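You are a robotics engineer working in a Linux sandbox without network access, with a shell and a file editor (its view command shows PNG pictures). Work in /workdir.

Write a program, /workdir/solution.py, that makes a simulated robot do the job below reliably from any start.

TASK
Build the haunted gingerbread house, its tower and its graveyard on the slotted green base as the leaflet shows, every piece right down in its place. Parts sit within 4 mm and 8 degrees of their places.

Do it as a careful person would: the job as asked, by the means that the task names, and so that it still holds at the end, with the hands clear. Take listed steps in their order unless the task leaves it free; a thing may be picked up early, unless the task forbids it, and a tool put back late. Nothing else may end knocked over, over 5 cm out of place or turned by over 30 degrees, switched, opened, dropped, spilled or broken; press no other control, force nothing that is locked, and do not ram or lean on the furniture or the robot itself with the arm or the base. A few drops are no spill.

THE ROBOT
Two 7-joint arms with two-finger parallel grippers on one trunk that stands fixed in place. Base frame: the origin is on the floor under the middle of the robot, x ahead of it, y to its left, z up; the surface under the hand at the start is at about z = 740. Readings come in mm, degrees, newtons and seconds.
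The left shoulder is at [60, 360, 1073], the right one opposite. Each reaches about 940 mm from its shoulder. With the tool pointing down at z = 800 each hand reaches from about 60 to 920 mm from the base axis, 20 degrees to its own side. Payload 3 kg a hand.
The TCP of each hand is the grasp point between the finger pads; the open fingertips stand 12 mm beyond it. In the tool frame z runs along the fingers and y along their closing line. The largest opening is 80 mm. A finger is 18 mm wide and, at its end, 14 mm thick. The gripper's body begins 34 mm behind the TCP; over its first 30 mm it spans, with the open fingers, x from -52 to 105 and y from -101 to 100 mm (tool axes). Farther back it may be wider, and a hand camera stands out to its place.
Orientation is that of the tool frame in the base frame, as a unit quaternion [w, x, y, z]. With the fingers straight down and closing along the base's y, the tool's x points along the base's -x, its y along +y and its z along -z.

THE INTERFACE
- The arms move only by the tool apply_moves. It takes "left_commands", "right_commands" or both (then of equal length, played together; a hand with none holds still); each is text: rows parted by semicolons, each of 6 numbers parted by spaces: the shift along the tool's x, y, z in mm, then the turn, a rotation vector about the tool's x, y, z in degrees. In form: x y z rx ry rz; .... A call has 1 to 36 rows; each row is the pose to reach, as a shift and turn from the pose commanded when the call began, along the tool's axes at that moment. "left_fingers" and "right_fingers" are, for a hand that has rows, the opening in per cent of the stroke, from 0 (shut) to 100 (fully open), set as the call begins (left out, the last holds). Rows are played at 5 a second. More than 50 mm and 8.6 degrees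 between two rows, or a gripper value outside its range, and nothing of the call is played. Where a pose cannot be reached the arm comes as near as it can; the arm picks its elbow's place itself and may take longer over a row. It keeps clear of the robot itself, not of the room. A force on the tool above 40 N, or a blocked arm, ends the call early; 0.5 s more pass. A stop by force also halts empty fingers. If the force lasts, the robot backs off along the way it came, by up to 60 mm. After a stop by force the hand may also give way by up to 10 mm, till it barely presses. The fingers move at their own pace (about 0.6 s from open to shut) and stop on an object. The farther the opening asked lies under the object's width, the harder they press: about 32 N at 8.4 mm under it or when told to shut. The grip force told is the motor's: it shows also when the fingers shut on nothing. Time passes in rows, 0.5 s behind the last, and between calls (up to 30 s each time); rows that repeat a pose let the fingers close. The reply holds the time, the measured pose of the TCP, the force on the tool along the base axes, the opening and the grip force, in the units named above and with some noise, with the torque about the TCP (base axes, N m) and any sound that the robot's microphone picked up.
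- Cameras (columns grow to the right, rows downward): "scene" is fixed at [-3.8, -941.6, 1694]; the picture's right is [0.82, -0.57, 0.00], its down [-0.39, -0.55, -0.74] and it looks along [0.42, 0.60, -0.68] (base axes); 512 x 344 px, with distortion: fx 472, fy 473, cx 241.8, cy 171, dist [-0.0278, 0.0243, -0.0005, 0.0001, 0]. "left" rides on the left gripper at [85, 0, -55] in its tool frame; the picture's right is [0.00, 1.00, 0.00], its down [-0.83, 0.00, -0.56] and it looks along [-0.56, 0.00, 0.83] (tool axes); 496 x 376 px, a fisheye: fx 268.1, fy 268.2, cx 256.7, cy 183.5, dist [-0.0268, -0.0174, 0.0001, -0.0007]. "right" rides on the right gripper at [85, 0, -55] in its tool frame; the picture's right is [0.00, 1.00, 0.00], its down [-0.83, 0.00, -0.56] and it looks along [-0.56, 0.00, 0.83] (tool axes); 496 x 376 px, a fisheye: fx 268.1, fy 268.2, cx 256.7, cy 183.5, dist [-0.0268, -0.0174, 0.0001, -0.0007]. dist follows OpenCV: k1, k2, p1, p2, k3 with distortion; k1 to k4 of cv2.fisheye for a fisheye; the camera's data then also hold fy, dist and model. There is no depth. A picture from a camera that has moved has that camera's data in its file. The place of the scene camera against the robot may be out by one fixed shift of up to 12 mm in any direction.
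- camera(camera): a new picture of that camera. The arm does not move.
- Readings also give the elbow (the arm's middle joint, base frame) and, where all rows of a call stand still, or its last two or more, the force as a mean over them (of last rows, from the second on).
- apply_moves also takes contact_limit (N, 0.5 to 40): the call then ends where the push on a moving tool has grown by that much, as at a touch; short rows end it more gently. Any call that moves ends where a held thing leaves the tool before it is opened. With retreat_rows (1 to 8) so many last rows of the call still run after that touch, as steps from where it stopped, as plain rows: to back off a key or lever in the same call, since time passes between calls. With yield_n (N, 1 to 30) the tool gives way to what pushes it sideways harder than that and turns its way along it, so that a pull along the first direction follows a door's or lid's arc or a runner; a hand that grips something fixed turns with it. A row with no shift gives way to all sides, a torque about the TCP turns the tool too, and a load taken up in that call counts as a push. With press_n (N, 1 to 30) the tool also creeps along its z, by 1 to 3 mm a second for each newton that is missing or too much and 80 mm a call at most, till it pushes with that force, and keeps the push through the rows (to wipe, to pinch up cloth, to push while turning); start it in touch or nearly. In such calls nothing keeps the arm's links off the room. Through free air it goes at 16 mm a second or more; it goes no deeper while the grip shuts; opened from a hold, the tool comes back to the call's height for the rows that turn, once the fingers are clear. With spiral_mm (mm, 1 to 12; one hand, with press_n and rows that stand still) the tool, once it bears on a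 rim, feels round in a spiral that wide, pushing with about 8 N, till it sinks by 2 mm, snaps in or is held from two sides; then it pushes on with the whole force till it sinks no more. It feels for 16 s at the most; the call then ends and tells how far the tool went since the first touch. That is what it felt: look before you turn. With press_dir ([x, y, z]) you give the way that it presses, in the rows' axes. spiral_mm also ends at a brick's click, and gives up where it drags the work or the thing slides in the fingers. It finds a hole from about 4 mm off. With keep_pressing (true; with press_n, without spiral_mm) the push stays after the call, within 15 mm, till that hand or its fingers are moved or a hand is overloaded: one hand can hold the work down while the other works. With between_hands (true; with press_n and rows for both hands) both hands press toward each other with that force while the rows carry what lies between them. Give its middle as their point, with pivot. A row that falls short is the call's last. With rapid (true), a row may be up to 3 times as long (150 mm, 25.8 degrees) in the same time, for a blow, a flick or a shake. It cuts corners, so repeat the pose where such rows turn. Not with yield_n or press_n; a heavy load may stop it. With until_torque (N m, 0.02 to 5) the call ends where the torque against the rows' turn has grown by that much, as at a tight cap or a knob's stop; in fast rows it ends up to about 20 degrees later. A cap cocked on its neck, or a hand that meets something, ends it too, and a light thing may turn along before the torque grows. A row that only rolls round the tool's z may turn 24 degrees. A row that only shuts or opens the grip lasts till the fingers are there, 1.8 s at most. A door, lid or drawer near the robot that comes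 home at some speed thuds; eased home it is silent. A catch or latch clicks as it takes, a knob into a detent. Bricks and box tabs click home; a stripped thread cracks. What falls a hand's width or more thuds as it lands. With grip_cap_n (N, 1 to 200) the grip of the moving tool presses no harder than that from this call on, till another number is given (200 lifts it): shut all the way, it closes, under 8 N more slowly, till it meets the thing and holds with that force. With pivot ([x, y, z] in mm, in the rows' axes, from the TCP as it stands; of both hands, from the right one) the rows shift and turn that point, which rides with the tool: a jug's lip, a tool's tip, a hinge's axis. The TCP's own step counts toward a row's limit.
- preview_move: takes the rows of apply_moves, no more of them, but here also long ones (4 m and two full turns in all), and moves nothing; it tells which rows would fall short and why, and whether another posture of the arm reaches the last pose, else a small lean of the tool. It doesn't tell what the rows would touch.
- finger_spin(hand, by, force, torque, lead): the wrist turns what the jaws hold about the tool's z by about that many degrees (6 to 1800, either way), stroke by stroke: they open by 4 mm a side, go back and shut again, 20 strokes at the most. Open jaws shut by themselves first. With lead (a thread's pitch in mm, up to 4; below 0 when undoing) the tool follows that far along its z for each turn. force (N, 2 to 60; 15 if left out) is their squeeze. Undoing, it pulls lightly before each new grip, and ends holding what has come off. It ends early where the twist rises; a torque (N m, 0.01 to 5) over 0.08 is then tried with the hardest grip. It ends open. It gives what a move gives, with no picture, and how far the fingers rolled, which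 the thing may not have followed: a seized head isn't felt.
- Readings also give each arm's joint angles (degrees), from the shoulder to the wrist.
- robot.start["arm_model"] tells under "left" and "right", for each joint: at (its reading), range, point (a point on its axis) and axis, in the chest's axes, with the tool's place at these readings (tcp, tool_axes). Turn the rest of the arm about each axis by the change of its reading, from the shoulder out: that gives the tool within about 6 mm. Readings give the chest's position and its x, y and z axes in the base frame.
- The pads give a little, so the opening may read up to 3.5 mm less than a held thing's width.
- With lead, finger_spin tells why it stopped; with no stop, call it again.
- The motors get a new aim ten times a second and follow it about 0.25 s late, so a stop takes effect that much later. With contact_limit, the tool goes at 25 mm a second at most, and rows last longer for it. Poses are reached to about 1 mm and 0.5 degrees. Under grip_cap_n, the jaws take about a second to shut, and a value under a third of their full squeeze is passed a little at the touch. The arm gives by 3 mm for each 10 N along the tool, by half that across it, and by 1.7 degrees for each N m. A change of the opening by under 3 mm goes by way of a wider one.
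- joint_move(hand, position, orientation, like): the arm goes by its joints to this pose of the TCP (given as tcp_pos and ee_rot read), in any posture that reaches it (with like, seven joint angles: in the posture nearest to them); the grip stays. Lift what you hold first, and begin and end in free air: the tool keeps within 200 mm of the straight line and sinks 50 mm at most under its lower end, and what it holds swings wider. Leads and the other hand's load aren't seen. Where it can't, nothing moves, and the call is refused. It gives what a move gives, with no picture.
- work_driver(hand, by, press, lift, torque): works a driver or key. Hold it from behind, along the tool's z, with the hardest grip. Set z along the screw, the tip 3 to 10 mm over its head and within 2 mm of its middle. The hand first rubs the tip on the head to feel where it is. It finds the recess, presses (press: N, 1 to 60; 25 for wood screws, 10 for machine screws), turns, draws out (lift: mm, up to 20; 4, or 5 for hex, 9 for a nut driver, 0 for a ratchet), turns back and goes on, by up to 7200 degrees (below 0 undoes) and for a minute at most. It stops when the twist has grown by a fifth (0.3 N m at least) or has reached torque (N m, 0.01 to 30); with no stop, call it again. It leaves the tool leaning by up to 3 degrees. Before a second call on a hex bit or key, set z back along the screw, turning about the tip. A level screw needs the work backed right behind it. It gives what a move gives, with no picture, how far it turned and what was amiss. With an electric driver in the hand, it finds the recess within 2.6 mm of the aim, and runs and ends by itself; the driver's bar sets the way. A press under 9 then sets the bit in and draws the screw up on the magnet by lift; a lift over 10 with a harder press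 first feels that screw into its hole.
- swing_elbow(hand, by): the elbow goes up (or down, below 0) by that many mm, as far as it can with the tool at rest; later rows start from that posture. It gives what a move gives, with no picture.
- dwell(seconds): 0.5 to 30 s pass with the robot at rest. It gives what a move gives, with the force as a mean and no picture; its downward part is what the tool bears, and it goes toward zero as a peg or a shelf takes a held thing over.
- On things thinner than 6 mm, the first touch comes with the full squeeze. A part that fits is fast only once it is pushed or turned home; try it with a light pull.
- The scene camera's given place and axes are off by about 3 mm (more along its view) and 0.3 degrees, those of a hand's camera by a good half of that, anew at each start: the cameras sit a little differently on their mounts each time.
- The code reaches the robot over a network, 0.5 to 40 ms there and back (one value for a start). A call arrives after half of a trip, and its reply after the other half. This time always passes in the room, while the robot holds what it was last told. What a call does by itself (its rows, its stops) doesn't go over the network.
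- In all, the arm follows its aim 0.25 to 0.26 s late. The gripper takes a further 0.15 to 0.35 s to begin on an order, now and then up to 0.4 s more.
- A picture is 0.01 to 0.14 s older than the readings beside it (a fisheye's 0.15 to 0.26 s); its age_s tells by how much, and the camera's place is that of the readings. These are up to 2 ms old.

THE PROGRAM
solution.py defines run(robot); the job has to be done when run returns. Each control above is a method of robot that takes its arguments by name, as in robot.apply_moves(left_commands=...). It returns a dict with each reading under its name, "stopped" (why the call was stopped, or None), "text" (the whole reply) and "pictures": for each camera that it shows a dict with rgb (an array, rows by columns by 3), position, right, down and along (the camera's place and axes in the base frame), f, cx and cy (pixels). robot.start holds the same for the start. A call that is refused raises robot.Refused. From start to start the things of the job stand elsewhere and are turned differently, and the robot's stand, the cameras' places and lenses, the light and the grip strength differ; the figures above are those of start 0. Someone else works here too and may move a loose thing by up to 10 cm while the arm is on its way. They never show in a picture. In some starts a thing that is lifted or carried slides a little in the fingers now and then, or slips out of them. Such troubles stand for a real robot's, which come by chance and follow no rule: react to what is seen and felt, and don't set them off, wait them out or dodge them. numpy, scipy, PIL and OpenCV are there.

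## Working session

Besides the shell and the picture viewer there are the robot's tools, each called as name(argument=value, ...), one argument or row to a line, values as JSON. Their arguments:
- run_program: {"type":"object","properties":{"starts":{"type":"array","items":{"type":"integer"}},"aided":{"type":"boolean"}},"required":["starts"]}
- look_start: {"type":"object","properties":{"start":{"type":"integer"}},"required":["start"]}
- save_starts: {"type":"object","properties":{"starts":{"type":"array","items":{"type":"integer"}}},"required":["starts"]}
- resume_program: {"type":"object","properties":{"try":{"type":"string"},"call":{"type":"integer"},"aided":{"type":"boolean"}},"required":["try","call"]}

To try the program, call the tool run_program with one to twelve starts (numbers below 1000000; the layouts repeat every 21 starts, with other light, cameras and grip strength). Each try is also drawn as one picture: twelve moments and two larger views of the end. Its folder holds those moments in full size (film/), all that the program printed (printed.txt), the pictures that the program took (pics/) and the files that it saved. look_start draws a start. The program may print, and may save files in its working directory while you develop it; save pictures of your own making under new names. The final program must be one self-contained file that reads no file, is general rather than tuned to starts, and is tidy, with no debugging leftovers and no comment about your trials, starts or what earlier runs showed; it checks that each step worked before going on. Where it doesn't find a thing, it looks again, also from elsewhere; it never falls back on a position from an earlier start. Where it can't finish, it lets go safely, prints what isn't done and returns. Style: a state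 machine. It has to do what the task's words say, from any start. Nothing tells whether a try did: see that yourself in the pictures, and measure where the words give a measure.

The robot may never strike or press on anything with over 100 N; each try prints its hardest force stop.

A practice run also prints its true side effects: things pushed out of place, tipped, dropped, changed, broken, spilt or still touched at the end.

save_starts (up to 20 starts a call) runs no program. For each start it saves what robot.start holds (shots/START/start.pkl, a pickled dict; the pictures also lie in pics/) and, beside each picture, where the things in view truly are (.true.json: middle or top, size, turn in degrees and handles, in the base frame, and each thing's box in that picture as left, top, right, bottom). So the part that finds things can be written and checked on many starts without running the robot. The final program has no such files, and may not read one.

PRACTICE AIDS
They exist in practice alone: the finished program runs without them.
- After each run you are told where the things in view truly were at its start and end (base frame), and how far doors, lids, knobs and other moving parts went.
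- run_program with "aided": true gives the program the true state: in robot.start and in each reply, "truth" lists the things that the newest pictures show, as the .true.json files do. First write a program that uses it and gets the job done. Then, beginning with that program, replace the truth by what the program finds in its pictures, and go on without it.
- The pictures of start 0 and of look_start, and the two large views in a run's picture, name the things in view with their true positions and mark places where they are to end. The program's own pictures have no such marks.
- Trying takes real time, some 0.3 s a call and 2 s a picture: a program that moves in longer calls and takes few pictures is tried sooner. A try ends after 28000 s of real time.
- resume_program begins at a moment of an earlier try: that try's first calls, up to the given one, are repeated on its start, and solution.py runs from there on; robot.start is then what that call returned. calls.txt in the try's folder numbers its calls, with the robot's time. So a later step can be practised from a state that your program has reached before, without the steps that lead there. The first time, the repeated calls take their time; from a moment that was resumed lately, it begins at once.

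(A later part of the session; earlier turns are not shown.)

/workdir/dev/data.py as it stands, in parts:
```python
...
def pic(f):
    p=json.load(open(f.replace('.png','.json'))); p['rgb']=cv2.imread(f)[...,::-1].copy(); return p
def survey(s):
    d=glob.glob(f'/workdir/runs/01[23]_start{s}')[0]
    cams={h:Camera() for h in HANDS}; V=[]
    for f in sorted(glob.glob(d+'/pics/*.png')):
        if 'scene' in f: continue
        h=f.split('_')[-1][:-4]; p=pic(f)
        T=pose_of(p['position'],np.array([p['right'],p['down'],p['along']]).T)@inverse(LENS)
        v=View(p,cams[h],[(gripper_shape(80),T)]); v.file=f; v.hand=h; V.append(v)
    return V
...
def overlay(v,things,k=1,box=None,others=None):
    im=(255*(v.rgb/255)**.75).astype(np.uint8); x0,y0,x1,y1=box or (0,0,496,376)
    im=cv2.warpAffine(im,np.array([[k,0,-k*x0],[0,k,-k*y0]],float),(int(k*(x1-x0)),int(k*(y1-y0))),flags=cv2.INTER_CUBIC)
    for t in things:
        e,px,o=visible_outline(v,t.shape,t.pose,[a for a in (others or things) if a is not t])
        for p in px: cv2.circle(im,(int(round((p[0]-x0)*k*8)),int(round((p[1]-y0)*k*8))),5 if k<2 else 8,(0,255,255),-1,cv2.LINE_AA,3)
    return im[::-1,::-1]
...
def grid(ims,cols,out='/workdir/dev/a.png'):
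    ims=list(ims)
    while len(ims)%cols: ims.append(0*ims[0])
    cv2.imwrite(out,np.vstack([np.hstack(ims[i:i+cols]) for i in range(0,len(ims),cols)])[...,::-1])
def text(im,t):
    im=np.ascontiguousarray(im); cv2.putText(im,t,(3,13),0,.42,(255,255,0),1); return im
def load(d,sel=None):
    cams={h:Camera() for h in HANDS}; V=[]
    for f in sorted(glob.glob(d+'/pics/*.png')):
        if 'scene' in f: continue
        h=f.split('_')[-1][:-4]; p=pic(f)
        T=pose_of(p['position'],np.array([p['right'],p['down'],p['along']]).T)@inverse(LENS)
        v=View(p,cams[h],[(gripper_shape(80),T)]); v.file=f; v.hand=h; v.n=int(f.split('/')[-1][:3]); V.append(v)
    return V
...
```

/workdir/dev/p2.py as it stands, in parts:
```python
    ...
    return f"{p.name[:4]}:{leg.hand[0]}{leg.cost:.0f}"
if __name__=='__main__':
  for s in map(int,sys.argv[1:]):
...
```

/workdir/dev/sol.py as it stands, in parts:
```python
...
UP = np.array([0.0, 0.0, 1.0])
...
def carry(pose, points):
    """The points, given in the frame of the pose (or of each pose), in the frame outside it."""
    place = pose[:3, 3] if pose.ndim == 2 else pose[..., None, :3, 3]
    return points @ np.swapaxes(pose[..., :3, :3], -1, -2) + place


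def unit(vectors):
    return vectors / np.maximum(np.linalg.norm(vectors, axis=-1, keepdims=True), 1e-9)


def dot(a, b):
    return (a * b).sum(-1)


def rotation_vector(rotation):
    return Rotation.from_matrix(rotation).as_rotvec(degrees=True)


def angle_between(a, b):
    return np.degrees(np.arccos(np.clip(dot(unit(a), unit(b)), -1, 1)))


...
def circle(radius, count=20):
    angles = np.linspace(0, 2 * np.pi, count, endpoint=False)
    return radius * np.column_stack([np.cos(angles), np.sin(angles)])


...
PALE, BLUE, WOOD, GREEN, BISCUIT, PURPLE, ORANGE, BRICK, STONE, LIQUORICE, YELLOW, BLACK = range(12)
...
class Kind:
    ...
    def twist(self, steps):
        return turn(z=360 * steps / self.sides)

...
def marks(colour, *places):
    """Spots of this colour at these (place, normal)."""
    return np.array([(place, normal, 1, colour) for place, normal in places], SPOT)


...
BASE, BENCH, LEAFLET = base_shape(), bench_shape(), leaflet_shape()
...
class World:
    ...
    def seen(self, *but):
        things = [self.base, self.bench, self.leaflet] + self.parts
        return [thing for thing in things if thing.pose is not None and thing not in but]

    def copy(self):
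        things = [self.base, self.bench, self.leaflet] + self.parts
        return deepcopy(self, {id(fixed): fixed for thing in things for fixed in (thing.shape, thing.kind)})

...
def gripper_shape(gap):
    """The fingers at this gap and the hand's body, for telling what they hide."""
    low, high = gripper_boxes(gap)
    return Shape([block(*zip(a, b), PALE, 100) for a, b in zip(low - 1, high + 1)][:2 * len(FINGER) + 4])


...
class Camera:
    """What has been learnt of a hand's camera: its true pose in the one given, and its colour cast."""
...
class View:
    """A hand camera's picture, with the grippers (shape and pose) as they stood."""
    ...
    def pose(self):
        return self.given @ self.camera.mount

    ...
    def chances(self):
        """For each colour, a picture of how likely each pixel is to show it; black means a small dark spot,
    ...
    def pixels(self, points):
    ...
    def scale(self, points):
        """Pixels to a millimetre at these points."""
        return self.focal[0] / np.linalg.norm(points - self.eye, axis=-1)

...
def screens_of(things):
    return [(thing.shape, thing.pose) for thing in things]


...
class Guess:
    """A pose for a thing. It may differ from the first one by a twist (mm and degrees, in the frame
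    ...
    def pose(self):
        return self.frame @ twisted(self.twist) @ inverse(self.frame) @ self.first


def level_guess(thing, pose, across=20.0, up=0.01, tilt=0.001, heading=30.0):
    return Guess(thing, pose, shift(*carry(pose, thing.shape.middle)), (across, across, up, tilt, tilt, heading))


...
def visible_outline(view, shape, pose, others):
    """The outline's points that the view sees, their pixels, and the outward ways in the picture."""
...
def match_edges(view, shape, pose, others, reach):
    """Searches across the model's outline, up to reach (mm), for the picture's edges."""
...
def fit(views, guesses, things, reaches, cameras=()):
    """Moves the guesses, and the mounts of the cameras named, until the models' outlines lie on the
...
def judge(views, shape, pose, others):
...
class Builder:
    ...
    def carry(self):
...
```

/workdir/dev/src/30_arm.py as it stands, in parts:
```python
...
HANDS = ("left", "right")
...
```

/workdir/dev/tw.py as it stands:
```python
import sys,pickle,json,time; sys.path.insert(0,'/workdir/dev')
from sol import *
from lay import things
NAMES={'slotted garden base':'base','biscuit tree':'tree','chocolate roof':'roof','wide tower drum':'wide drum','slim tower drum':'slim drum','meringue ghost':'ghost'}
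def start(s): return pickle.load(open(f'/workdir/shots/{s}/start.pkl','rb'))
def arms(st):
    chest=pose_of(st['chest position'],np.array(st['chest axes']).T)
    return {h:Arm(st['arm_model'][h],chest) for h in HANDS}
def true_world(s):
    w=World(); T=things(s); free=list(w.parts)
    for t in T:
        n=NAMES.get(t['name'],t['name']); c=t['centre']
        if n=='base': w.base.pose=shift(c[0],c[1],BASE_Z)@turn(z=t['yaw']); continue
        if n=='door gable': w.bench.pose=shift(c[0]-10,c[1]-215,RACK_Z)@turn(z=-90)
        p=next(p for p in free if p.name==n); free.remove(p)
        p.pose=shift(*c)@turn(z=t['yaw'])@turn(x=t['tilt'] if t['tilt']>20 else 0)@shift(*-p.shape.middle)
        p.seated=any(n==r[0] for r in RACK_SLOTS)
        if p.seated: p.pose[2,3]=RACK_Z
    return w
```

```bash
cd /workdir; head -20 /tmp/ps.txt; cut -c1-150 runs/014_start64/printed.txt | head -150
```

```text
%CPU RSS COMMAND  
0.1 13400 /process_api --firecracker-init --addr
0.0 5024 bash /dev/fd/3 
%CPU RSS COMMAND  
0.1 13400 /process_api --firecracker-init --addr
0.0 5024 bash /dev/fd/3 
%CPU RSS COMMAND  
0.1 13400 /process_api --firecracker-init --addr
0.0 5024 bash /dev/fd/3 
%CPU RSS COMMAND  
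%CPU RSS COMMAND  
    find_ground base True ([580.1, 56.5, 768.0], 0) e0.71 n2762 
    find_ground bench True ([580.1, 57.2, 764.5], 0) e0.11 n1119 
    find_ground base True [-0.7, 0.0, 0.0, -0.0, 0.0, -0.1] e0.65 n11904 
    find_ground bench True [0.7, 0.7, -0.0, -0.0, 0.0, -0.1] e0.12 n4603 
    mounts [[0.0, -0.4, -0.8, -0.0, 0.1, -0.1], [0.2, -0.3, -3.2, 0.0, 0.1, -0.1]]
    find_ground leaflet True ([833.5, 124.1, 740.0], 0) e0.17 n1964 
    confirm window gable True [-0.1, 0.0, -0.3, 0.4, -0.1, -0.5] e0.80 n1067 
    confirm door gable True [-0.7, -0.0, -0.1, 0.3, 0.1, 0.2] e0.75 n924 
    confirm side wall True [-0.4, -0.5, -0.1, 0.1, -0.1, -0.1] e0.86 n364 
    confirm side wall True [-0.6, 0.2, -0.3, 0.1, 0.2, -0.5] e0.73 n718 
    confirm tree True [-0.4, -0.7, -0.6, 0.0, -0.1, -0.7] e0.79 n800 
    confirm fence True [-0.6, 0.1, 0.0, 0.1, -0.0, 0.1] e0.67 n523 
    confirm fence True [-0.4, -0.2, 0.0, 0.0, 0.1, 0.0] e0.65 n576 
    confirm gravestone True [-0.1, 0.1, -0.1, -0.1, -0.0, -0.0] e0.83 n273 
    confirm gravestone True [-0.3, 0.1, 0.0, 0.0, -0.0, -0.0] e0.84 n200 
    confirm gravestone True [-0.1, 0.0, -0.0, -0.0, -0.0, 0.0] e0.82 n169 
    search roof True ([714.3, -280.1, 753.0], 2) e0.20 n1074 
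    search spire True ([418.0, -133.0, 761.5], 0) e0.33 n551 
    search wide drum True ([542.5, -394.2, 759.8], 90) e0.21 n329 faced
    search slim drum True ([650.4, -166.1, 761.5], 0) e0.16 n273 
    search chimney True ([442.8, -328.3, 761.9], 0) e0.24 n211 
    search pumpkin True ([723.6, -162.5, 761.5], 0) e0.19 n92 
    search ghost True ([729.2, 17.3, 761.6], 0) e0.16 n309 
    search roof True [-0.2, -2.7, -1.9, -1.7, -0.6, 0.9] e0.26 n1478 
    search spire True [0.3, -0.3, -0.0, -0.1, -0.1, -11.7] e0.26 n710 
    search wide drum True [-1.8, 1.0, -1.3, 2.7, 1.0, -1.4] e0.20 n756 faced
    search slim drum True [-0.1, 1.2, 0.0, 0.1, -0.0, -13.7] e0.23 n749 faced
    search chimney True [-0.4, 1.5, -0.3, -0.0, 0.0, -0.4] e0.29 n436 
    search pumpkin True [-0.3, 0.1, 0.0, 0.0, 0.0, 38.9] e0.62 n440 
    search ghost True [0.2, -0.1, -0.1, -0.0, 0.0, 168.2] e0.16 n309 faced
[106s c59 p19 cpu28.4] survey
[106s c59 p19 cpu1.4] plan side wall left cost 0.2 w61 lean 0 -> base side wall step 2
    confirm side wall True [0.0, -1.2, -0.7, -0.3, -0.0, 0.6] e0.87 n240 
[128s c68 p20 cpu0.2] pick
    follow_ground base True [0.4, -0.2, -0.0, 0.0, -0.0, -0.0] e0.95 n1813 
    measure_load side wall True [-0.9, -1.1, -0.0, -0.1, 0.6, -0.7] e0.96 n418 
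[136s c72 p21 cpu0.5] carry
      stop: stopped in row 8 (left hand): the force on the tool changed by as much F [-0.1, -0.5, 0.7] []
    release [0.4, -0.5, -0.6, -0.4, -0.3, -0.0] F [-0.1, -0.5, 0.7] gap 60.4 lean 1
[145s c80 p21 cpu0.0] insert
    follow_ground base True [-0.4, 0.2, -0.0, 0.0, -0.0, -0.0] e0.93 n2409 
    measure_seat side wall True [-0.4, -0.5, -1.0, 0.1, 0.2, 0.4] e0.94 n292 
[146s c83 p23 cpu0.1] check
[146s c83 p23 cpu0.6] plan side wall left cost 1.1 w7 lean 30 -> base side wall step 2
    confirm side wall True [-0.5, 0.1, 0.0, -0.2, -0.1, -0.5] e0.87 n310 
[159s c93 p24 cpu0.4] pick
    follow_ground base True [0.5, 0.3, 0.0, -0.0, -0.0, 0.3] e0.58 n3845 
    measure_load side wall True [-1.3, 2.2, -1.3, 0.5, 3.2, 1.8] e0.69 n528 
[168s c98 p26 cpu1.0] carry
      stop: stopped in row 7 (left hand): the force on the tool changed by as much F [0.7, -0.3, 0.9] []
    release [-0.2, 0.9, 0.6, 0.1, -0.0, 0.4] F [0.7, -0.3, 0.9] gap 6.1 lean 33
[177s c106 p26 cpu0.0] insert
    follow_ground base True [-0.2, -0.7, 0.0, -0.0, -0.0, 0.3] e0.58 n3531 
    measure_seat side wall True [0.0, -0.4, -0.9, -0.3, -0.7, -0.8] e0.78 n487 
[178s c109 p28 cpu0.1] check
[178s c109 p28 cpu0.9] plan window gable left cost 0.0 w7 lean 0 -> base window gable step 2
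    confirm window gable True [0.2, 1.0, -0.0, 0.0, -0.1, 1.4] e0.95 n341 
[190s c119 p29 cpu0.2] pick
    follow_ground base True [-0.0, 0.7, 0.0, -0.0, -0.0, -0.4] e0.90 n3176 
    measure_load window gable True [-0.6, -2.6, 1.8, -1.4, 2.2, -1.6] e0.83 n837 
[196s c124 p31 cpu0.5] carry
      stop: stopped in row 4 (left hand): the force on the tool changed by as much F [-0.1, -0.9, 0.0] []
      stop: stopped in row 1 (left hand): it sank and bears again, or is held from F [0.6, -1.0, 0.5] [[-1.7, -3.1, -10.6]]
    release [0.9, -2.1, 1.8, -0.3, 1.4, -1.4] F [0.6, -1.0, 0.5] gap 6.3 lean 1
[210s c133 p31 cpu0.0] insert
    follow_ground base True [-0.5, 0.0, 0.0, -0.0, -0.0, -0.0] e0.90 n3066 
    measure_seat window gable True [-0.3, 1.2, -1.4, 0.1, -1.7, 1.2] e0.92 n616 
[211s c136 p33 cpu0.1] check
[211s c136 p33 cpu0.9] plan door gable left cost 0.0 w7 lean 0 -> base door gable step 3
    confirm door gable True [0.9, 0.5, -0.1, 0.0, -0.3, -0.0] e0.99 n410 
[223s c146 p34 cpu0.2] pick
    follow_ground base True [0.3, -0.3, 0.0, -0.0, 0.0, 0.1] e0.88 n2925 
    measure_load door gable True [-0.1, -0.5, -1.1, -0.4, 0.9, -0.5] e0.86 n787 
[228s c151 p36 cpu0.6] carry
      stop: stopped in row 7 (left hand): the force on the tool changed by as much F [0.6, 0.1, 0.0] []
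    release [0.1, 0.8, -0.3, -0.4, 0.0, 0.3] F [0.6, 0.1, 0.0] gap 6.6 lean 1
[238s c159 p36 cpu0.0] insert
    follow_ground base True [0.1, 0.1, 0.0, -0.0, -0.0, -0.0] e0.89 n2913 
    measure_seat door gable True [0.4, -1.4, -0.0, 0.0, 0.0, -0.7] e0.85 n648 
[239s c162 p38 cpu0.2] check
[239s c162 p38 cpu0.3] plan roof right cost 0.0 w22 lean 1 -> base roof step 4
    confirm roof True [-0.4, 0.2, 0.8, -0.1, 0.9, -0.1] e0.22 n605 
[250s c170 p39 cpu0.2] pick
    follow_ground base True [-0.7, -0.3, 0.0, 0.0, -0.0, -0.1] e0.69 n966 
    measure_load roof True [-0.3, 2.8, -2.9, 1.2, 0.2, 0.2] e0.80 n615 
[262s c175 p40 cpu0.9] carry
    release [0.3, 0.7, -1.3, 0.0, -0.1, -0.0] F [-0.7, -0.2, -1.0] gap 21.6 lean 1
[270s c183 p40 cpu0.0] insert
    follow_ground base True [0.2, -0.1, 0.0, 0.0, 0.0, -0.0] e0.66 n1753 
    measure_seat roof True [-1.1, 0.2, -0.1, 0.4, 0.9, -0.7] e0.73 n836 
[272s c186 p42 cpu0.2] check
[272s c186 p42 cpu8.7] plan wide drum right cost 9.8 w40 lean 23 -> bench spire step 0
    confirm wide drum True [2.0, -0.8, -0.9, -2.8, -3.3, -2.8] e0.73 n325 faced
[298s c197 p43 cpu0.2] pick
    follow_ground bench True [-0.4, -0.1, -0.0, -0.0, 0.0, -0.1] e0.70 n2307 
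    measure_load wide drum True [0.5, 0.1, -1.0, 0.7, 1.0, -59.3] e0.67 n561 faced
[318s c202 p45 cpu7.7] carry
      stop: stopped in row 7 (right hand): the force on the tool changed by as muc F [0.1, 0.2, 0.7] []
    release [-0.3, -0.2, 1.4, -0.2, 0.0, -0.1] F [0.1, 0.2, 0.7] gap 38.6 lean 76
[326s c208 p45 cpu0.0] insert
    follow_ground bench True [-0.3, -0.0, 0.0, -0.0, -0.0, 0.0] e0.74 n2533 
    measure_seat wide drum True [0.8, 0.5, -0.5, 1.3, -2.4, 2.5] e0.72 n533 faced
[327s c211 p47 cpu0.2] check
[327s c211 p47 cpu2.0] plan wide drum right cost 0.2 w40 lean 15 -> base wide drum step 5
    confirm wide drum True [-0.4, -0.6, -0.3, 0.1, 0.0, 56.0] e0.75 n354 faced
[344s c216 p48 cpu0.6] pick
[344s c216 p48 cpu1.7] plan wide drum right cost 0.2 w40 lean 15 -> base wide drum step 5
    confirm wide drum True [-0.2, 0.1, -0.0, 0.1, -0.1, -25.3] e0.76 n365 faced
[349s c219 p49 cpu0.2] pick
[349s c219 p49 cpu1.7] plan wide drum right cost 0.2 w40 lean 15 -> base wide drum step 5
    confirm wide drum True [0.0, 0.4, -0.0, 0.1, 0.1, -1.8] e0.73 n363 faced
[359s c226 p50 cpu0.2] pick
      stop: stopped in row 7 (right hand): the held thing left the tool; the comma F [-1.4, 0.5, 2.6] []
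[361s c227 p50 cpu0.2] carry
carry: the right arm was stopped on its way: stopped in row 7 (right hand): the held thing left the tool; the commanded pose is now the measured one
[362s c228 p50 cpu0.0] recover
    search wide drum True [-90.7, -49.4, -4.9, 3.1, -1.2, -99.2] e0.31 n307 faced
    search wide drum True [-0.8, 0.3, 0.0, 0.0, 0.1, 90.3] e0.16 n570 faced
[373s c237 p53 cpu1.9] find
[373s c237 p53 cpu1.9] plan wide drum right cost 0.2 w40 lean 15 -> base wide drum step 5
    confirm wide drum True [1.3, -2.4, -0.0, -0.0, -0.1, -60.7] e0.51 n373 faced
[382s c241 p54 cpu0.2] pick
[382s c241 p54 cpu1.9] plan wide drum right cost 0.2 w40 lean 15 -> base wide drum step 5
    confirm wide drum True [2.7, 0.2, 0.0, 0.1, -0.0, -26.6] e0.33 n355 faced
[388s c244 p55 cpu0.3] pick
[388s c244 p55 cpu1.9] plan wide drum right cost 0.2 w40 lean 15 -> base wide drum step 5
    confirm wide drum True [1.1, -2.0, 0.0, -0.1, -0.1, -1.9] e0.52 n357 faced
[401s c254 p56 cpu0.2] pick
    follow_ground base True [1.2, 0.3, -0.0, 0.0, 0.0, 0.4] e0.57 n2626 
    measure_load wide drum True [-3.8, 1.4, -9.5, 1.2, 2.2, 5.2] e0.44 n473 faced
[408s c259 p58 cpu1.3] carry
      stop: stopped in row 7 (right hand): the force on the tool changed by as muc F [0.4, -0.3, 0.3] []
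    release [1.0, -0.2, 1.0, 0.4, 0.4, -0.3] F [0.4, -0.3, 0.3] gap 39.0 lean 13
[417s c267 p58 cpu0.0] insert
    follow_ground base True [-0.1, 0.1, -0.0, 0.0, 0.0, 0.1] e0.61 n2575 
    measure_seat wide drum True [-2.2, 0.1, -0.3, 0.1, 2.7, -2.4] e0.62 n492 faced
[418s c270 p60 cpu0.2] check
[418s c270 p60 cpu2.0] plan slim drum right cost 0.0 w32 lean 0 -> wide drum slim drum step 5
    confirm slim drum True [0.9, -0.9, 0.0, 0.0, 0.0, 31.9] e0.89 n277 faced
[423s c273 p61 cpu0.2] pick
[423s c273 p61 cpu2.0] plan slim drum right cost 0.0 w32 lean 0 -> wide drum slim drum step 5
    confirm slim drum True [0.7, -0.1, 0.0, 0.0, -0.1, -1.2] e0.85 n292 faced
[435s c280 p62 cpu0.5] pick
    follow_ground base True [0.1, 0.3, -0.0, 0.0, 0.0, -0.1] e0.65 n2142 
    confirm wide drum True [-0.8, -0.9, 0.1, -0.3, 0.2, -5.3] e0.57 n394 faced
    measure_load slim drum True [0.7, 1.0, -0.1, 4.8, 0.0, 2.0] e0.66 n417 faced
[444s c286 p64 cpu0.9] carry
      stop: stopped in row 3 (right hand): the force on the tool changed by as muc F [0.5, -0.1, 0.2] []
[448s c289 p64 cpu0.0] insert
insert: the slim drum stopped 20 mm short
```

View /workdir/runs/014_start64/film.png

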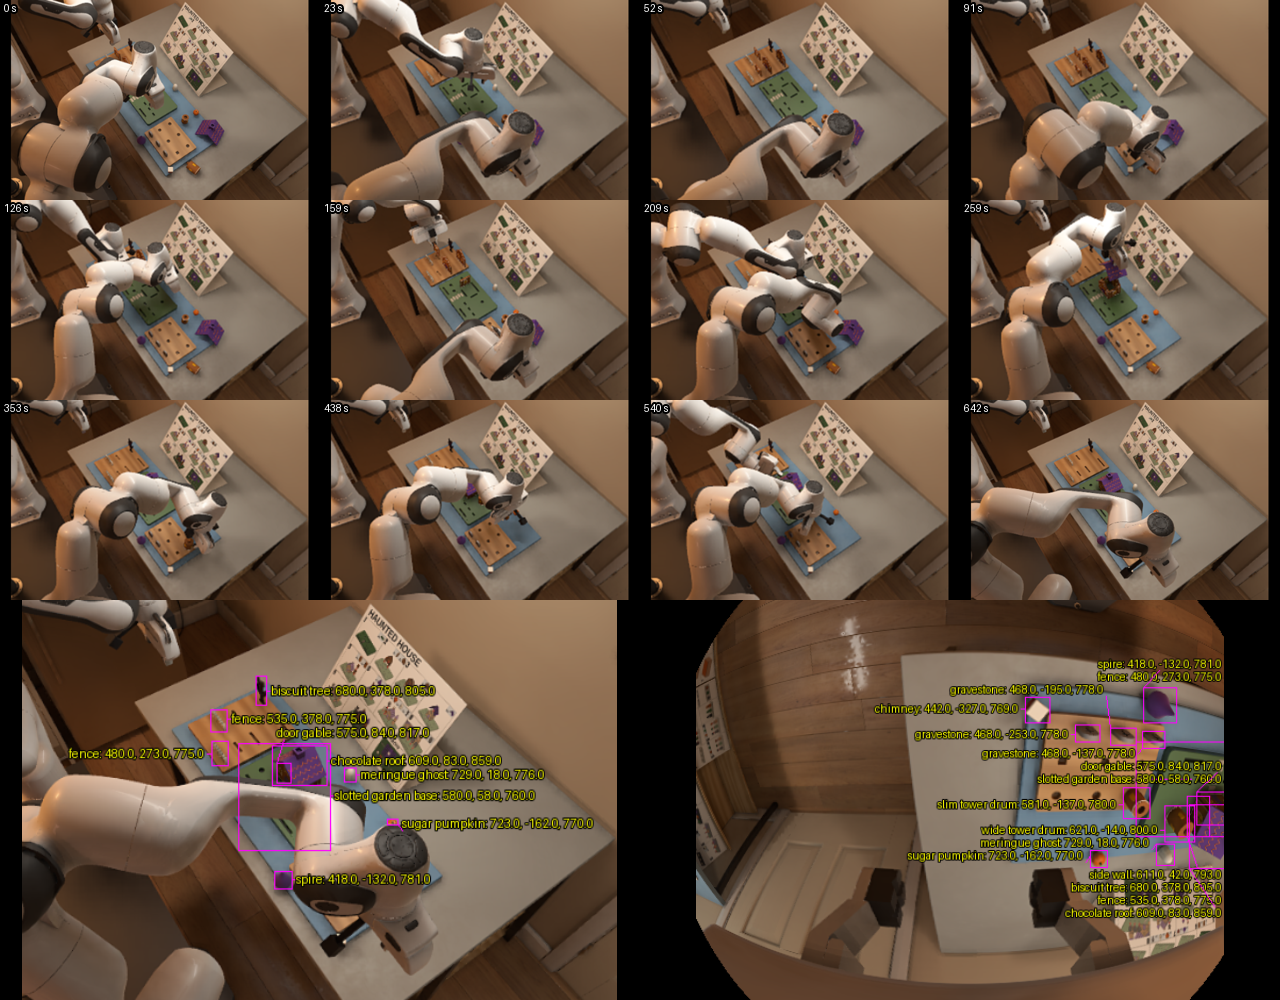

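```bash
cd /workdir/dev; export OMP_NUM_THREADS=1 OPENBLAS_NUM_THREADS=1; ls ../runs/014_start64; ls ../runs/014_start64/pics | head -12; cat > rp.py <<'E'
from data import *
class Run:
    def __init__(s,n):
        s.d=sorted(glob.glob(f'/workdir/runs/*_start{n}' if isinstance(n,int) else f'/workdir/runs/{n}'))[-1]
        s.L,s.V=pickle.load(open(s.d+'/log.pkl','rb'))
        s.files=[f for f in sorted(glob.glob(s.d+'/pics/*.png')) if '/000_' not in f]
        s.cams={h:Camera() for h in HANDS}
        for l in s.L:
            if l[5]:
                for h in HANDS: s.cams[h].mount,s.cams[h].tints=l[5][h][:2]
                break
    def view(s,p):
        "p counts from 1, as in the printed log"
        h,g,poses,mount,loads=s.V[p-1][:5]; t=s.cams[h].tints.copy()
        v=View(pic(s.files[p-1]),s.cams[h],[(gripper_shape(round(a)),T) for a,T in g]); v.hand=h; v.n=p; v.loads=loads; v.tools=dict(zip(HANDS,[T for a,T in g]))
        if t.any(): s.cams[h].tints=t
        return v
    def world(s,p,after=True):
        "the world after the state that took picture p, or as it was when p was taken"
        w=World(); l=next(l for l in s.L if l[2]>=p) if after else [l for l in s.L if l[2]<p][-1]
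        T=[w.base,w.bench,w.leaflet]+w.parts
        for t,x in zip(T,l[3]): t.pose,t.seated,t.faced,t.doubt=x
        if not after:
            for t,x in zip(T,s.V[p-1][2]): t.pose=x
            for h,(i,it) in s.V[p-1][4].items(): w.parts[i].pose=s.V[p-1][1][HANDS.index(h)][1]@it
        for pl,i in zip(w.places,l[4]): pl.part=None if i is None else w.parts[i]
        return w
    def show(s,ps,name=None,k=1,cols=3,m=1.5,after=True,n=330):
        ims=[]
        for p in ps:
            v=s.view(p); w=s.world(p,after)
            if name:
                c=[q for q in w.seen() if q.name==name]; t=min(c,key=lambda q:min(np.linalg.norm(q.middle-T[:3,3]) for T in v.tools.values()))
                cc=v.pixels(t.middle); r=t.shape.radius*v.scale(t.middle)*m
                ims.append(text(cv2.resize(overlay(v,w.seen(),n/2/r,(cc[0]-r,cc[1]-r,cc[0]+r,cc[1]+r)),(n,n)),f'{p} {v.hand}'))
            else: ims.append(text(overlay(v,w.seen(),k),f'{p} {v.hand}'))
        grid(ims,cols)
if __name__=='__main__':
    a=sys.argv; R=Run(int(a[1]) if a[1].isdigit() else a[1]); ps=list(map(int,a[2].split(',')))
    R.show(ps,a[3].replace('_',' ') if len(a)>3 and a[3]!='-' else None,cols=min(len(ps),4 if len(a)>3 and a[3]!='-' else 3),after=len(a)<5)
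E
python rp.py 64 21,25,26,30,31,58
```

```text
calls.txt
film
film.png
log.pkl
pics
printed.txt
solution.py
000_left.json
000_left.png
000_right.json
000_right.png
000_scene.json
000_scene.png
002_left.json
002_left.png
003_right.json
003_right.png
008_left.json
008_left.png
```

View /workdir/dev/a.png

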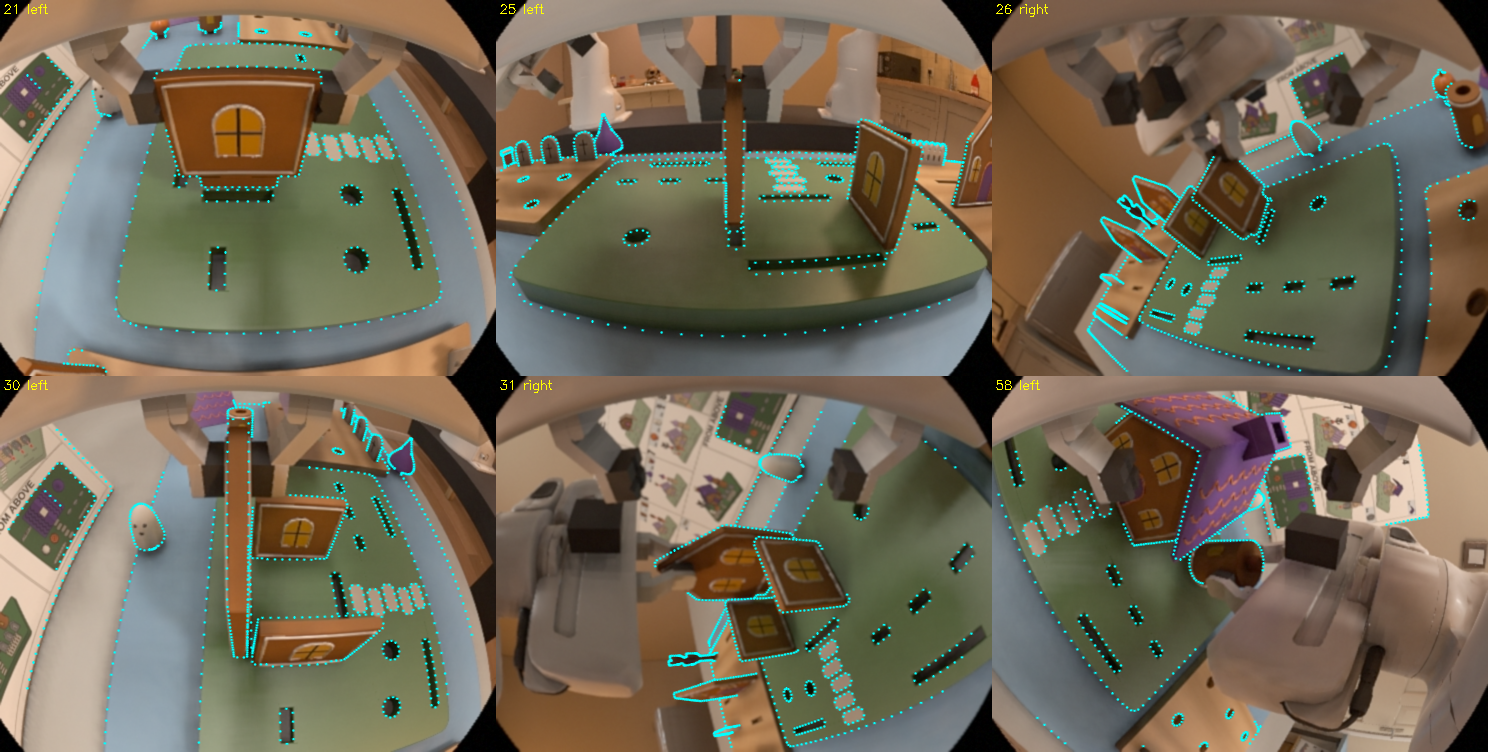

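```bash
cd /workdir/dev; export OMP_NUM_THREADS=1 OPENBLAS_NUM_THREADS=1; cat > cal.py <<'E'
from rp import *
import sol
R=Run(int(sys.argv[1])); ps=list(range(3,int(sys.argv[2])))
def tw(p): return np.r_[p[:3,3],rotation_vector(p[:3,:3])].round(2)
V=[]
for p in ps:
    v=R.view(p); w=R.world(max(p,20)); v.chances; v.others=w.seen(w.base,w.bench); v.grippers=v.grippers+screens_of(v.others)
    v.__dict__['chances']={c:v.chances[c].copy() for c in (GREEN,BLUE,WOOD)}; del v.__dict__['features']; V.append(v)
w=R.world(20); cams=[R.cams[h] for h in HANDS]
print('survey',[tw(c.mount) for c in cams],tw(w.base.pose))
for name,T in (('base',[w.base]),('both',[w.base,w.bench])):
    G=[level_guess(t,t.pose) for t in T]; sp=fit(V,G,[w.base,w.bench],(3,2,1.5,1.5,1.5),cams)
    print(name,[tw(c.mount) for c in cams],[tw(g.pose) for g in G],sp[-1].round(3))
    if name=='base':
        base=G[0].pose
        for v in V:
            g=Guess(w.base,base,v.pose,(3,3,3,.5,.5,.5)); j=judge([v],BASE,base,[]); sp=fit([v],[g],[],(3,2,1.5,1.5))
            if j.seen>900: print(v.n,v.hand,'e%.2f n%.0f'%(j.edges,j.seen),g.twist.round(2),sp[0].round(2)[[0,2,3]],'-> e%.2f'%judge([v],BASE,g.pose,[]).edges,'lean %.0f'%angle_between(v.tools[v.hand][:3,2],-UP),'d %.0f'%np.linalg.norm(v.eye-w.base.middle))
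E
python cal.py 64 62
```

```text
survey [array([ 0.01, -0.44, -0.78, -0.03,  0.07, -0.08]), array([ 0.18, -0.29, -3.17,  0.03,  0.11, -0.07])] [579.78  57.44 768.     0.    -0.   -89.93]
base [array([-0.11, -0.58, -1.07, -0.02,  0.09, -0.12]), array([ 0.68, -0.92, -4.06, -0.11,  0.01, -0.11])] [array([579.7 ,  57.39, 768.01,   0.  ,  -0.  , -89.89])] [0.067 0.057 0.042 0.012 0.013 0.009]
3 left e0.92 n1528 [ 1.31 -0.79  0.59 -0.1  -0.21 -0.05] [0.79 0.49 0.1 ] -> e0.92 lean 0 d 388
5 left e0.90 n999 [ 0.34 -2.03  0.27 -0.33 -0.11 -0.06] [0.72 0.78 0.17] -> e0.92 lean 0 d 437
6 left e0.91 n1651 [-0.65 -0.53 -0.21 -0.06  0.07  0.1 ] [0.62 0.24 0.07] -> e0.94 lean 0 d 340
7 left e0.86 n2012 [ 0.37 -0.35 -0.71 -0.05 -0.07 -0.07] [0.42 0.14 0.11] -> e0.90 lean 0 d 268
8 right e0.78 n1503 [ 0.55 -0.4  -1.34 -0.16 -0.14 -0.03] [0.87 0.53 0.11] -> e0.86 lean 0 d 389
11 right e0.38 n1551 [-0.83 -1.05 -1.66 -0.18 -0.2  -0.11] [0.68 0.29 0.08] -> e0.90 lean 0 d 340
12 right e0.79 n2057 [ 0.32 -1.72 -1.14 -0.38 -0.01  0.09] [0.5  0.16 0.1 ] -> e0.90 lean 0 d 269
16 right e0.53 n984 [ 0.14 -0.51 -2.79  0.1   0.    0.06] [1.23 1.12 0.15] -> e0.71 lean 18 d 312
19 right e0.86 n980 [ 0.07  0.11 -1.24 -0.18 -0.03 -0.03] [0.28 0.25 0.21] -> e0.95 lean 18 d 121
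20 left e0.88 n1008 [ 0.08  1.16 -0.01  0.23 -0.07 -0.11] [0.47 0.39 0.15] -> e0.90 lean 0 d 266
21 left e0.95 n1883 [-0.39  0.14  0.13  0.    0.06  0.09] [0.23 0.1  0.04] -> e0.96 lean 0 d 206
22 left e0.93 n2015 [-0.32 -0.4  -0.01 -0.05  0.08  0.06] [0.25 0.11 0.04] -> e0.96 lean 1 d 220
25 left e0.58 n2261 [0.34 1.15 1.28 0.2  0.02 0.02] [0.33 0.15 0.05] -> e0.77 lean 30 d 183
26 right e0.69 n1536 [ 0.12 -0.59  0.02 -0.18 -0.1  -0.13] [0.31 0.22 0.09] -> e0.75 lean 47 d 257
27 left e0.58 n2075 [ 0.49  1.19  1.44  0.2  -0.04 -0.03] [0.41 0.16 0.05] -> e0.75 lean 33 d 204
28 right e0.71 n1467 [ 0.27 -0.37 -0.   -0.12 -0.15 -0.11] [0.32 0.24 0.09] -> e0.76 lean 48 d 257
30 left e0.94 n1766 [-0.02 -0.04  0.27 -0.09 -0.    0.01] [0.3  0.23 0.05] -> e0.95 lean 0 d 217
31 right e0.92 n1343 [-0.1  -0.44 -0.33 -0.1   0.17 -0.09] [0.36 0.17 0.05] -> e0.96 lean 72 d 221
32 left e0.93 n1718 [ 0.   -0.33  0.48 -0.05 -0.06  0.05] [0.36 0.23 0.06] -> e0.94 lean 1 d 229
33 right e0.91 n1388 [ 0.04 -0.4  -0.36 -0.11  0.14 -0.06] [0.36 0.17 0.05] -> e0.95 lean 72 d 222
35 left e0.94 n1620 [ 0.05  0.17 -0.09  0.03 -0.06  0.07] [0.36 0.12 0.07] -> e0.94 lean 0 d 209
36 right e0.85 n1300 [ 0.41 -0.39 -0.6  -0.1  -0.01 -0.17] [0.42 0.21 0.06] -> e0.90 lean 72 d 252
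37 left e0.96 n1559 [-0.07 -0.15 -0.16 -0.06 -0.    0.07] [0.4  0.12 0.06] -> e0.96 lean 1 d 222
38 right e0.85 n1259 [ 0.35 -0.36 -0.51 -0.09 -0.   -0.17] [0.42 0.22 0.06] -> e0.89 lean 72 d 252
40 right e0.54 n983 [ 2.21  2.94 -0.92  0.7  -0.48 -0.24] [1.12 0.27 0.14] -> e0.77 lean 0 d 239
42 right e0.50 n1159 [-0.5   4.5   0.56  1.08 -0.03  0.02] [0.72 0.18 0.12] -> e0.72 lean 1 d 255
57 right e0.40 n1385 [-0.6   0.03 -1.71 -0.01 -0.3  -0.18] [0.47 0.22 0.12] -> e0.65 lean 15 d 202
58 left e0.54 n1163 [-0.43 -0.78 -0.32  0.07 -0.08 -0.06] [0.74 0.31 0.14] -> e0.79 lean 59 d 229
59 left e0.52 n1220 [ 0.06 -0.64 -0.35  0.12 -0.19 -0.07] [0.59 0.23 0.12] -> e0.81 lean 59 d 229
60 right e0.41 n1356 [-0.34 -0.01 -1.72 -0.04 -0.3  -0.21] [0.43 0.16 0.1 ] -> e0.73 lean 13 d 225
both [array([ 1.3 , -0.98, -1.13, -0.11,  0.03, -0.21]), array([ 0.63, -0.27, -2.75, -0.07,  0.1 , -0.05])] [array([580.75,  57.6 , 768.04,  -0.  ,  -0.  , -89.91]), array([580.74,  57.76, 764.48,   0.  ,  -0.  , -89.92])] [0.039 0.031 0.026 0.007 0.008 0.006]
```

```bash
cd /workdir/dev; export OMP_NUM_THREADS=1 OPENBLAS_NUM_THREADS=1; cat > res.py <<'E'
from rp import *
def resid(v,things,others,k=2,gain=6,reach=3):
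    im=cv2.resize((255*(v.rgb/255)**.7).astype(np.uint8),None,fx=k,fy=k,interpolation=cv2.INTER_CUBIC)
    for t in things:
        o=[a for a in others if a is not t]
        e,px,out=visible_outline(v,t.shape,t.pose,o); m=match_edges(v,t.shape,t.pose,o,reach)
        for p,u,d,c in zip(px,out,m.offset,m.clarity):
            a=((p+.5)*k-.5)*8; b=a+u*d*gain*k*8
            if c>.15: cv2.line(im,tuple(a.astype(int)),tuple(b.astype(int)),(255,0,0) if d>0 else (0,0,255),1,cv2.LINE_AA,3)
            cv2.circle(im,tuple(a.astype(int)),8,(0,255,255),-1,cv2.LINE_AA,3)
    return text(im[::-1,::-1],f'{v.n} {v.hand}')
if __name__=='__main__':
    R=Run(int(sys.argv[1])); ims=[]
    for p in map(int,sys.argv[2].split(',')):
        v=R.view(p); w=R.world(max(p,20)); w.base.pose=R.world(20).base.pose; ims.append(resid(v,[w.base,w.bench],w.seen(),1.6))
    grid(ims,2)
E
python res.py 64 11,25,57,12
```

```text
(no output)
```

View /workdir/dev/a.png

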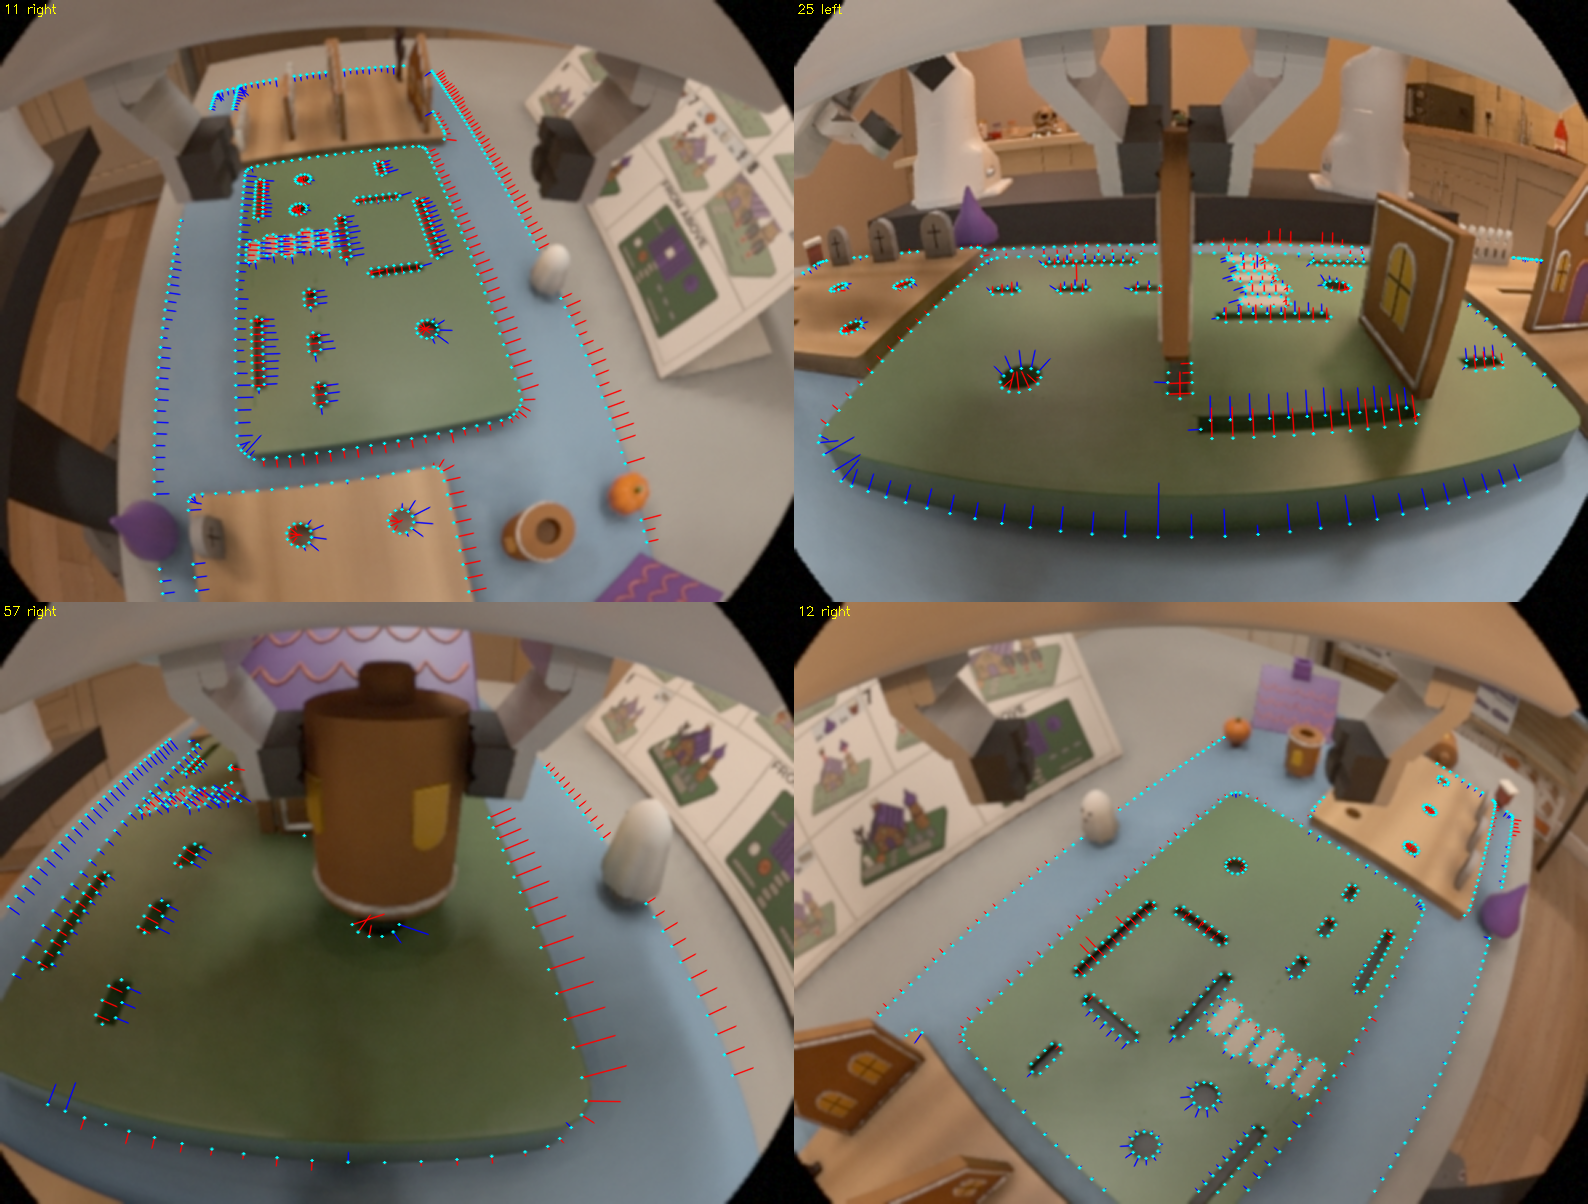

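```bash
cd /workdir/dev; export OMP_NUM_THREADS=1 OPENBLAS_NUM_THREADS=1; cat > mk.py <<'E'
from rp import *
R=Run(int(sys.argv[1])); rows=[]
for a in sys.argv[2:]:
    p,n=a.split(':'); v=R.view(int(p)); w=R.world(int(p)); t=next(q for q in w.parts if q.name.startswith(n))
    c=v.pixels(t.middle); r=t.shape.radius*v.scale(t.middle)*1.1; N=190
    M=np.array([[N/2/r,0,-(c[0]-r)*N/2/r],[0,N/2/r,-(c[1]-r)*N/2/r]])
    im=cv2.warpAffine((255*(v.rgb/255)**.75).astype(np.uint8),M,(N,N),flags=cv2.INTER_CUBIC)
    ch=cv2.cvtColor(cv2.warpAffine((255*v.chances[t.kind.marks['colour'][0]]).astype(np.uint8),M,(N,N)),cv2.COLOR_GRAY2RGB)
    at=carry(t.pose,t.kind.marks['at']); f=dot(t.kind.marks['normal']@t.pose[:3,:3].T,unit(v.eye-at))>0
    for q in v.pixels(at[f])@M[:,:2].T+M[:,2]: cv2.circle(ch,tuple(q.round().astype(int)),2,(255,0,0),-1)
    rows.append(np.vstack([text(im[::-1,::-1],a),ch[::-1,::-1]]))
grid(rows,8)
E
python mk.py 64 43:wide 44:wide 45:wide 48:wide 49:wide 61:slim 62:slim 92:slim 19:ghost 30:ghost 12:ghost 57:ghost 16:slim 64:slim 90:slim 91:slim; sed -n 150,200p ../runs/014_start64/printed.txt | cut -c1-130 | grep -v follow_gr
```

```text
insert: the slim drum stopped 20 mm short
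[449s c290 p64 cpu0.0] recover
    confirm wide drum True [0.3, -0.3, 0.0, -0.1, 0.2, 2.2] e0.80 n212 faced
    measure_load slim drum True [0.3, -1.1, 0.3, -4.6, -0.3, -1.8] e0.82 n278 faced
[452s c293 p65 cpu0.6] carry
      stop: stopped in row 3 (right hand): the force on the tool changed by as muc F [-0.1, -0.2, 0.4] []
[455s c296 p65 cpu0.0] insert
insert: the slim drum stopped 20 mm short
[456s c297 p65 cpu0.0] recover
    confirm wide drum True [-0.6, 0.4, 0.1, -0.2, 0.2, -1.5] e0.59 n382 faced
    measure_load slim drum True [0.0, 0.7, -0.4, 2.0, 0.1, -0.1] e0.66 n404 faced
[460s c302 p67 cpu0.8] carry
      stop: stopped in row 3 (right hand): the force on the tool changed by as muc F [0.6, -0.3, -0.6] []
[464s c305 p67 cpu0.0] insert
insert: the slim drum stopped 20 mm short
[465s c306 p67 cpu0.0] recover
    measure_load slim drum True [-0.2, -2.3, 0.7, -6.7, 0.7, 0.1] e0.63 n300 faced
[468s c309 p68 cpu0.8] carry
    measure_load slim drum True [-0.3, 1.8, -0.0, 12.3, 0.4, -3.9] e0.26 n293 faced
[473s c312 p69 cpu1.1] carry
    measure_load slim drum True [0.5, -0.0, -0.8, -6.7, -0.7, 4.2] e0.62 n262 faced
[478s c315 p70 cpu0.8] carry
    measure_load slim drum True [0.1, 0.0, 0.0, -2.0, -0.2, -0.2] e0.62 n309 faced
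[482s c318 p71 cpu1.1] carry
    measure_load slim drum True [-0.5, -1.6, 0.3, -3.7, -0.2, -3.2] e0.22 n274 faced
[487s c321 p72 cpu1.0] carry
      stop: stopped in row 5 (right hand): the force on the tool changed by as muc F [1.2, 0.7, 0.4] []
      stop: stopped in row 1 (right hand): it sank and bears again, or is held fro F [0.2, 0.0, 0.5] [[-1.5, 0.5, -0.4]]
    release [1.4, -0.3, 1.0, -1.3, 0.2, -0.2] F [0.2, 0.0, 0.5] gap 31.2 lean 3
[504s c330 p72 cpu0.0] insert
    measure_seat slim drum True [-0.3, 0.8, -1.3, -1.3, -0.6, 1.5] e0.66 n356 faced
[505s c333 p74 cpu0.2] check
[505s c333 p74 cpu2.3] plan slim drum right cost 0.0 w32 lean 0 -> wide drum slim drum step 5
    confirm slim drum True [-0.6, 1.1, 0.0, 0.0, 0.0, -31.4] e0.89 n285 faced
[518s c337 p75 cpu0.2] pick
[518s c337 p75 cpu2.0] plan slim drum right cost 0.0 w32 lean 0 -> wide drum slim drum step 5
    confirm slim drum True [0.7, -1.2, 0.1, -0.1, -0.1, -58.9] e0.71 n295 faced
[529s c341 p76 cpu0.8] pick
[529s c341 p76 cpu2.0] plan slim drum right cost 0.0 w32 lean 0 -> wide drum slim drum step 5
    confirm slim drum True [0.3, -0.4, 0.0, -0.0, -0.2, 2.2] e0.76 n279 faced
[542s c351 p77 cpu0.3] pick
    measure_load slim drum True [0.6, -0.5, 0.5, -0.7, 0.3, -0.0] e0.63 n273 faced
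```

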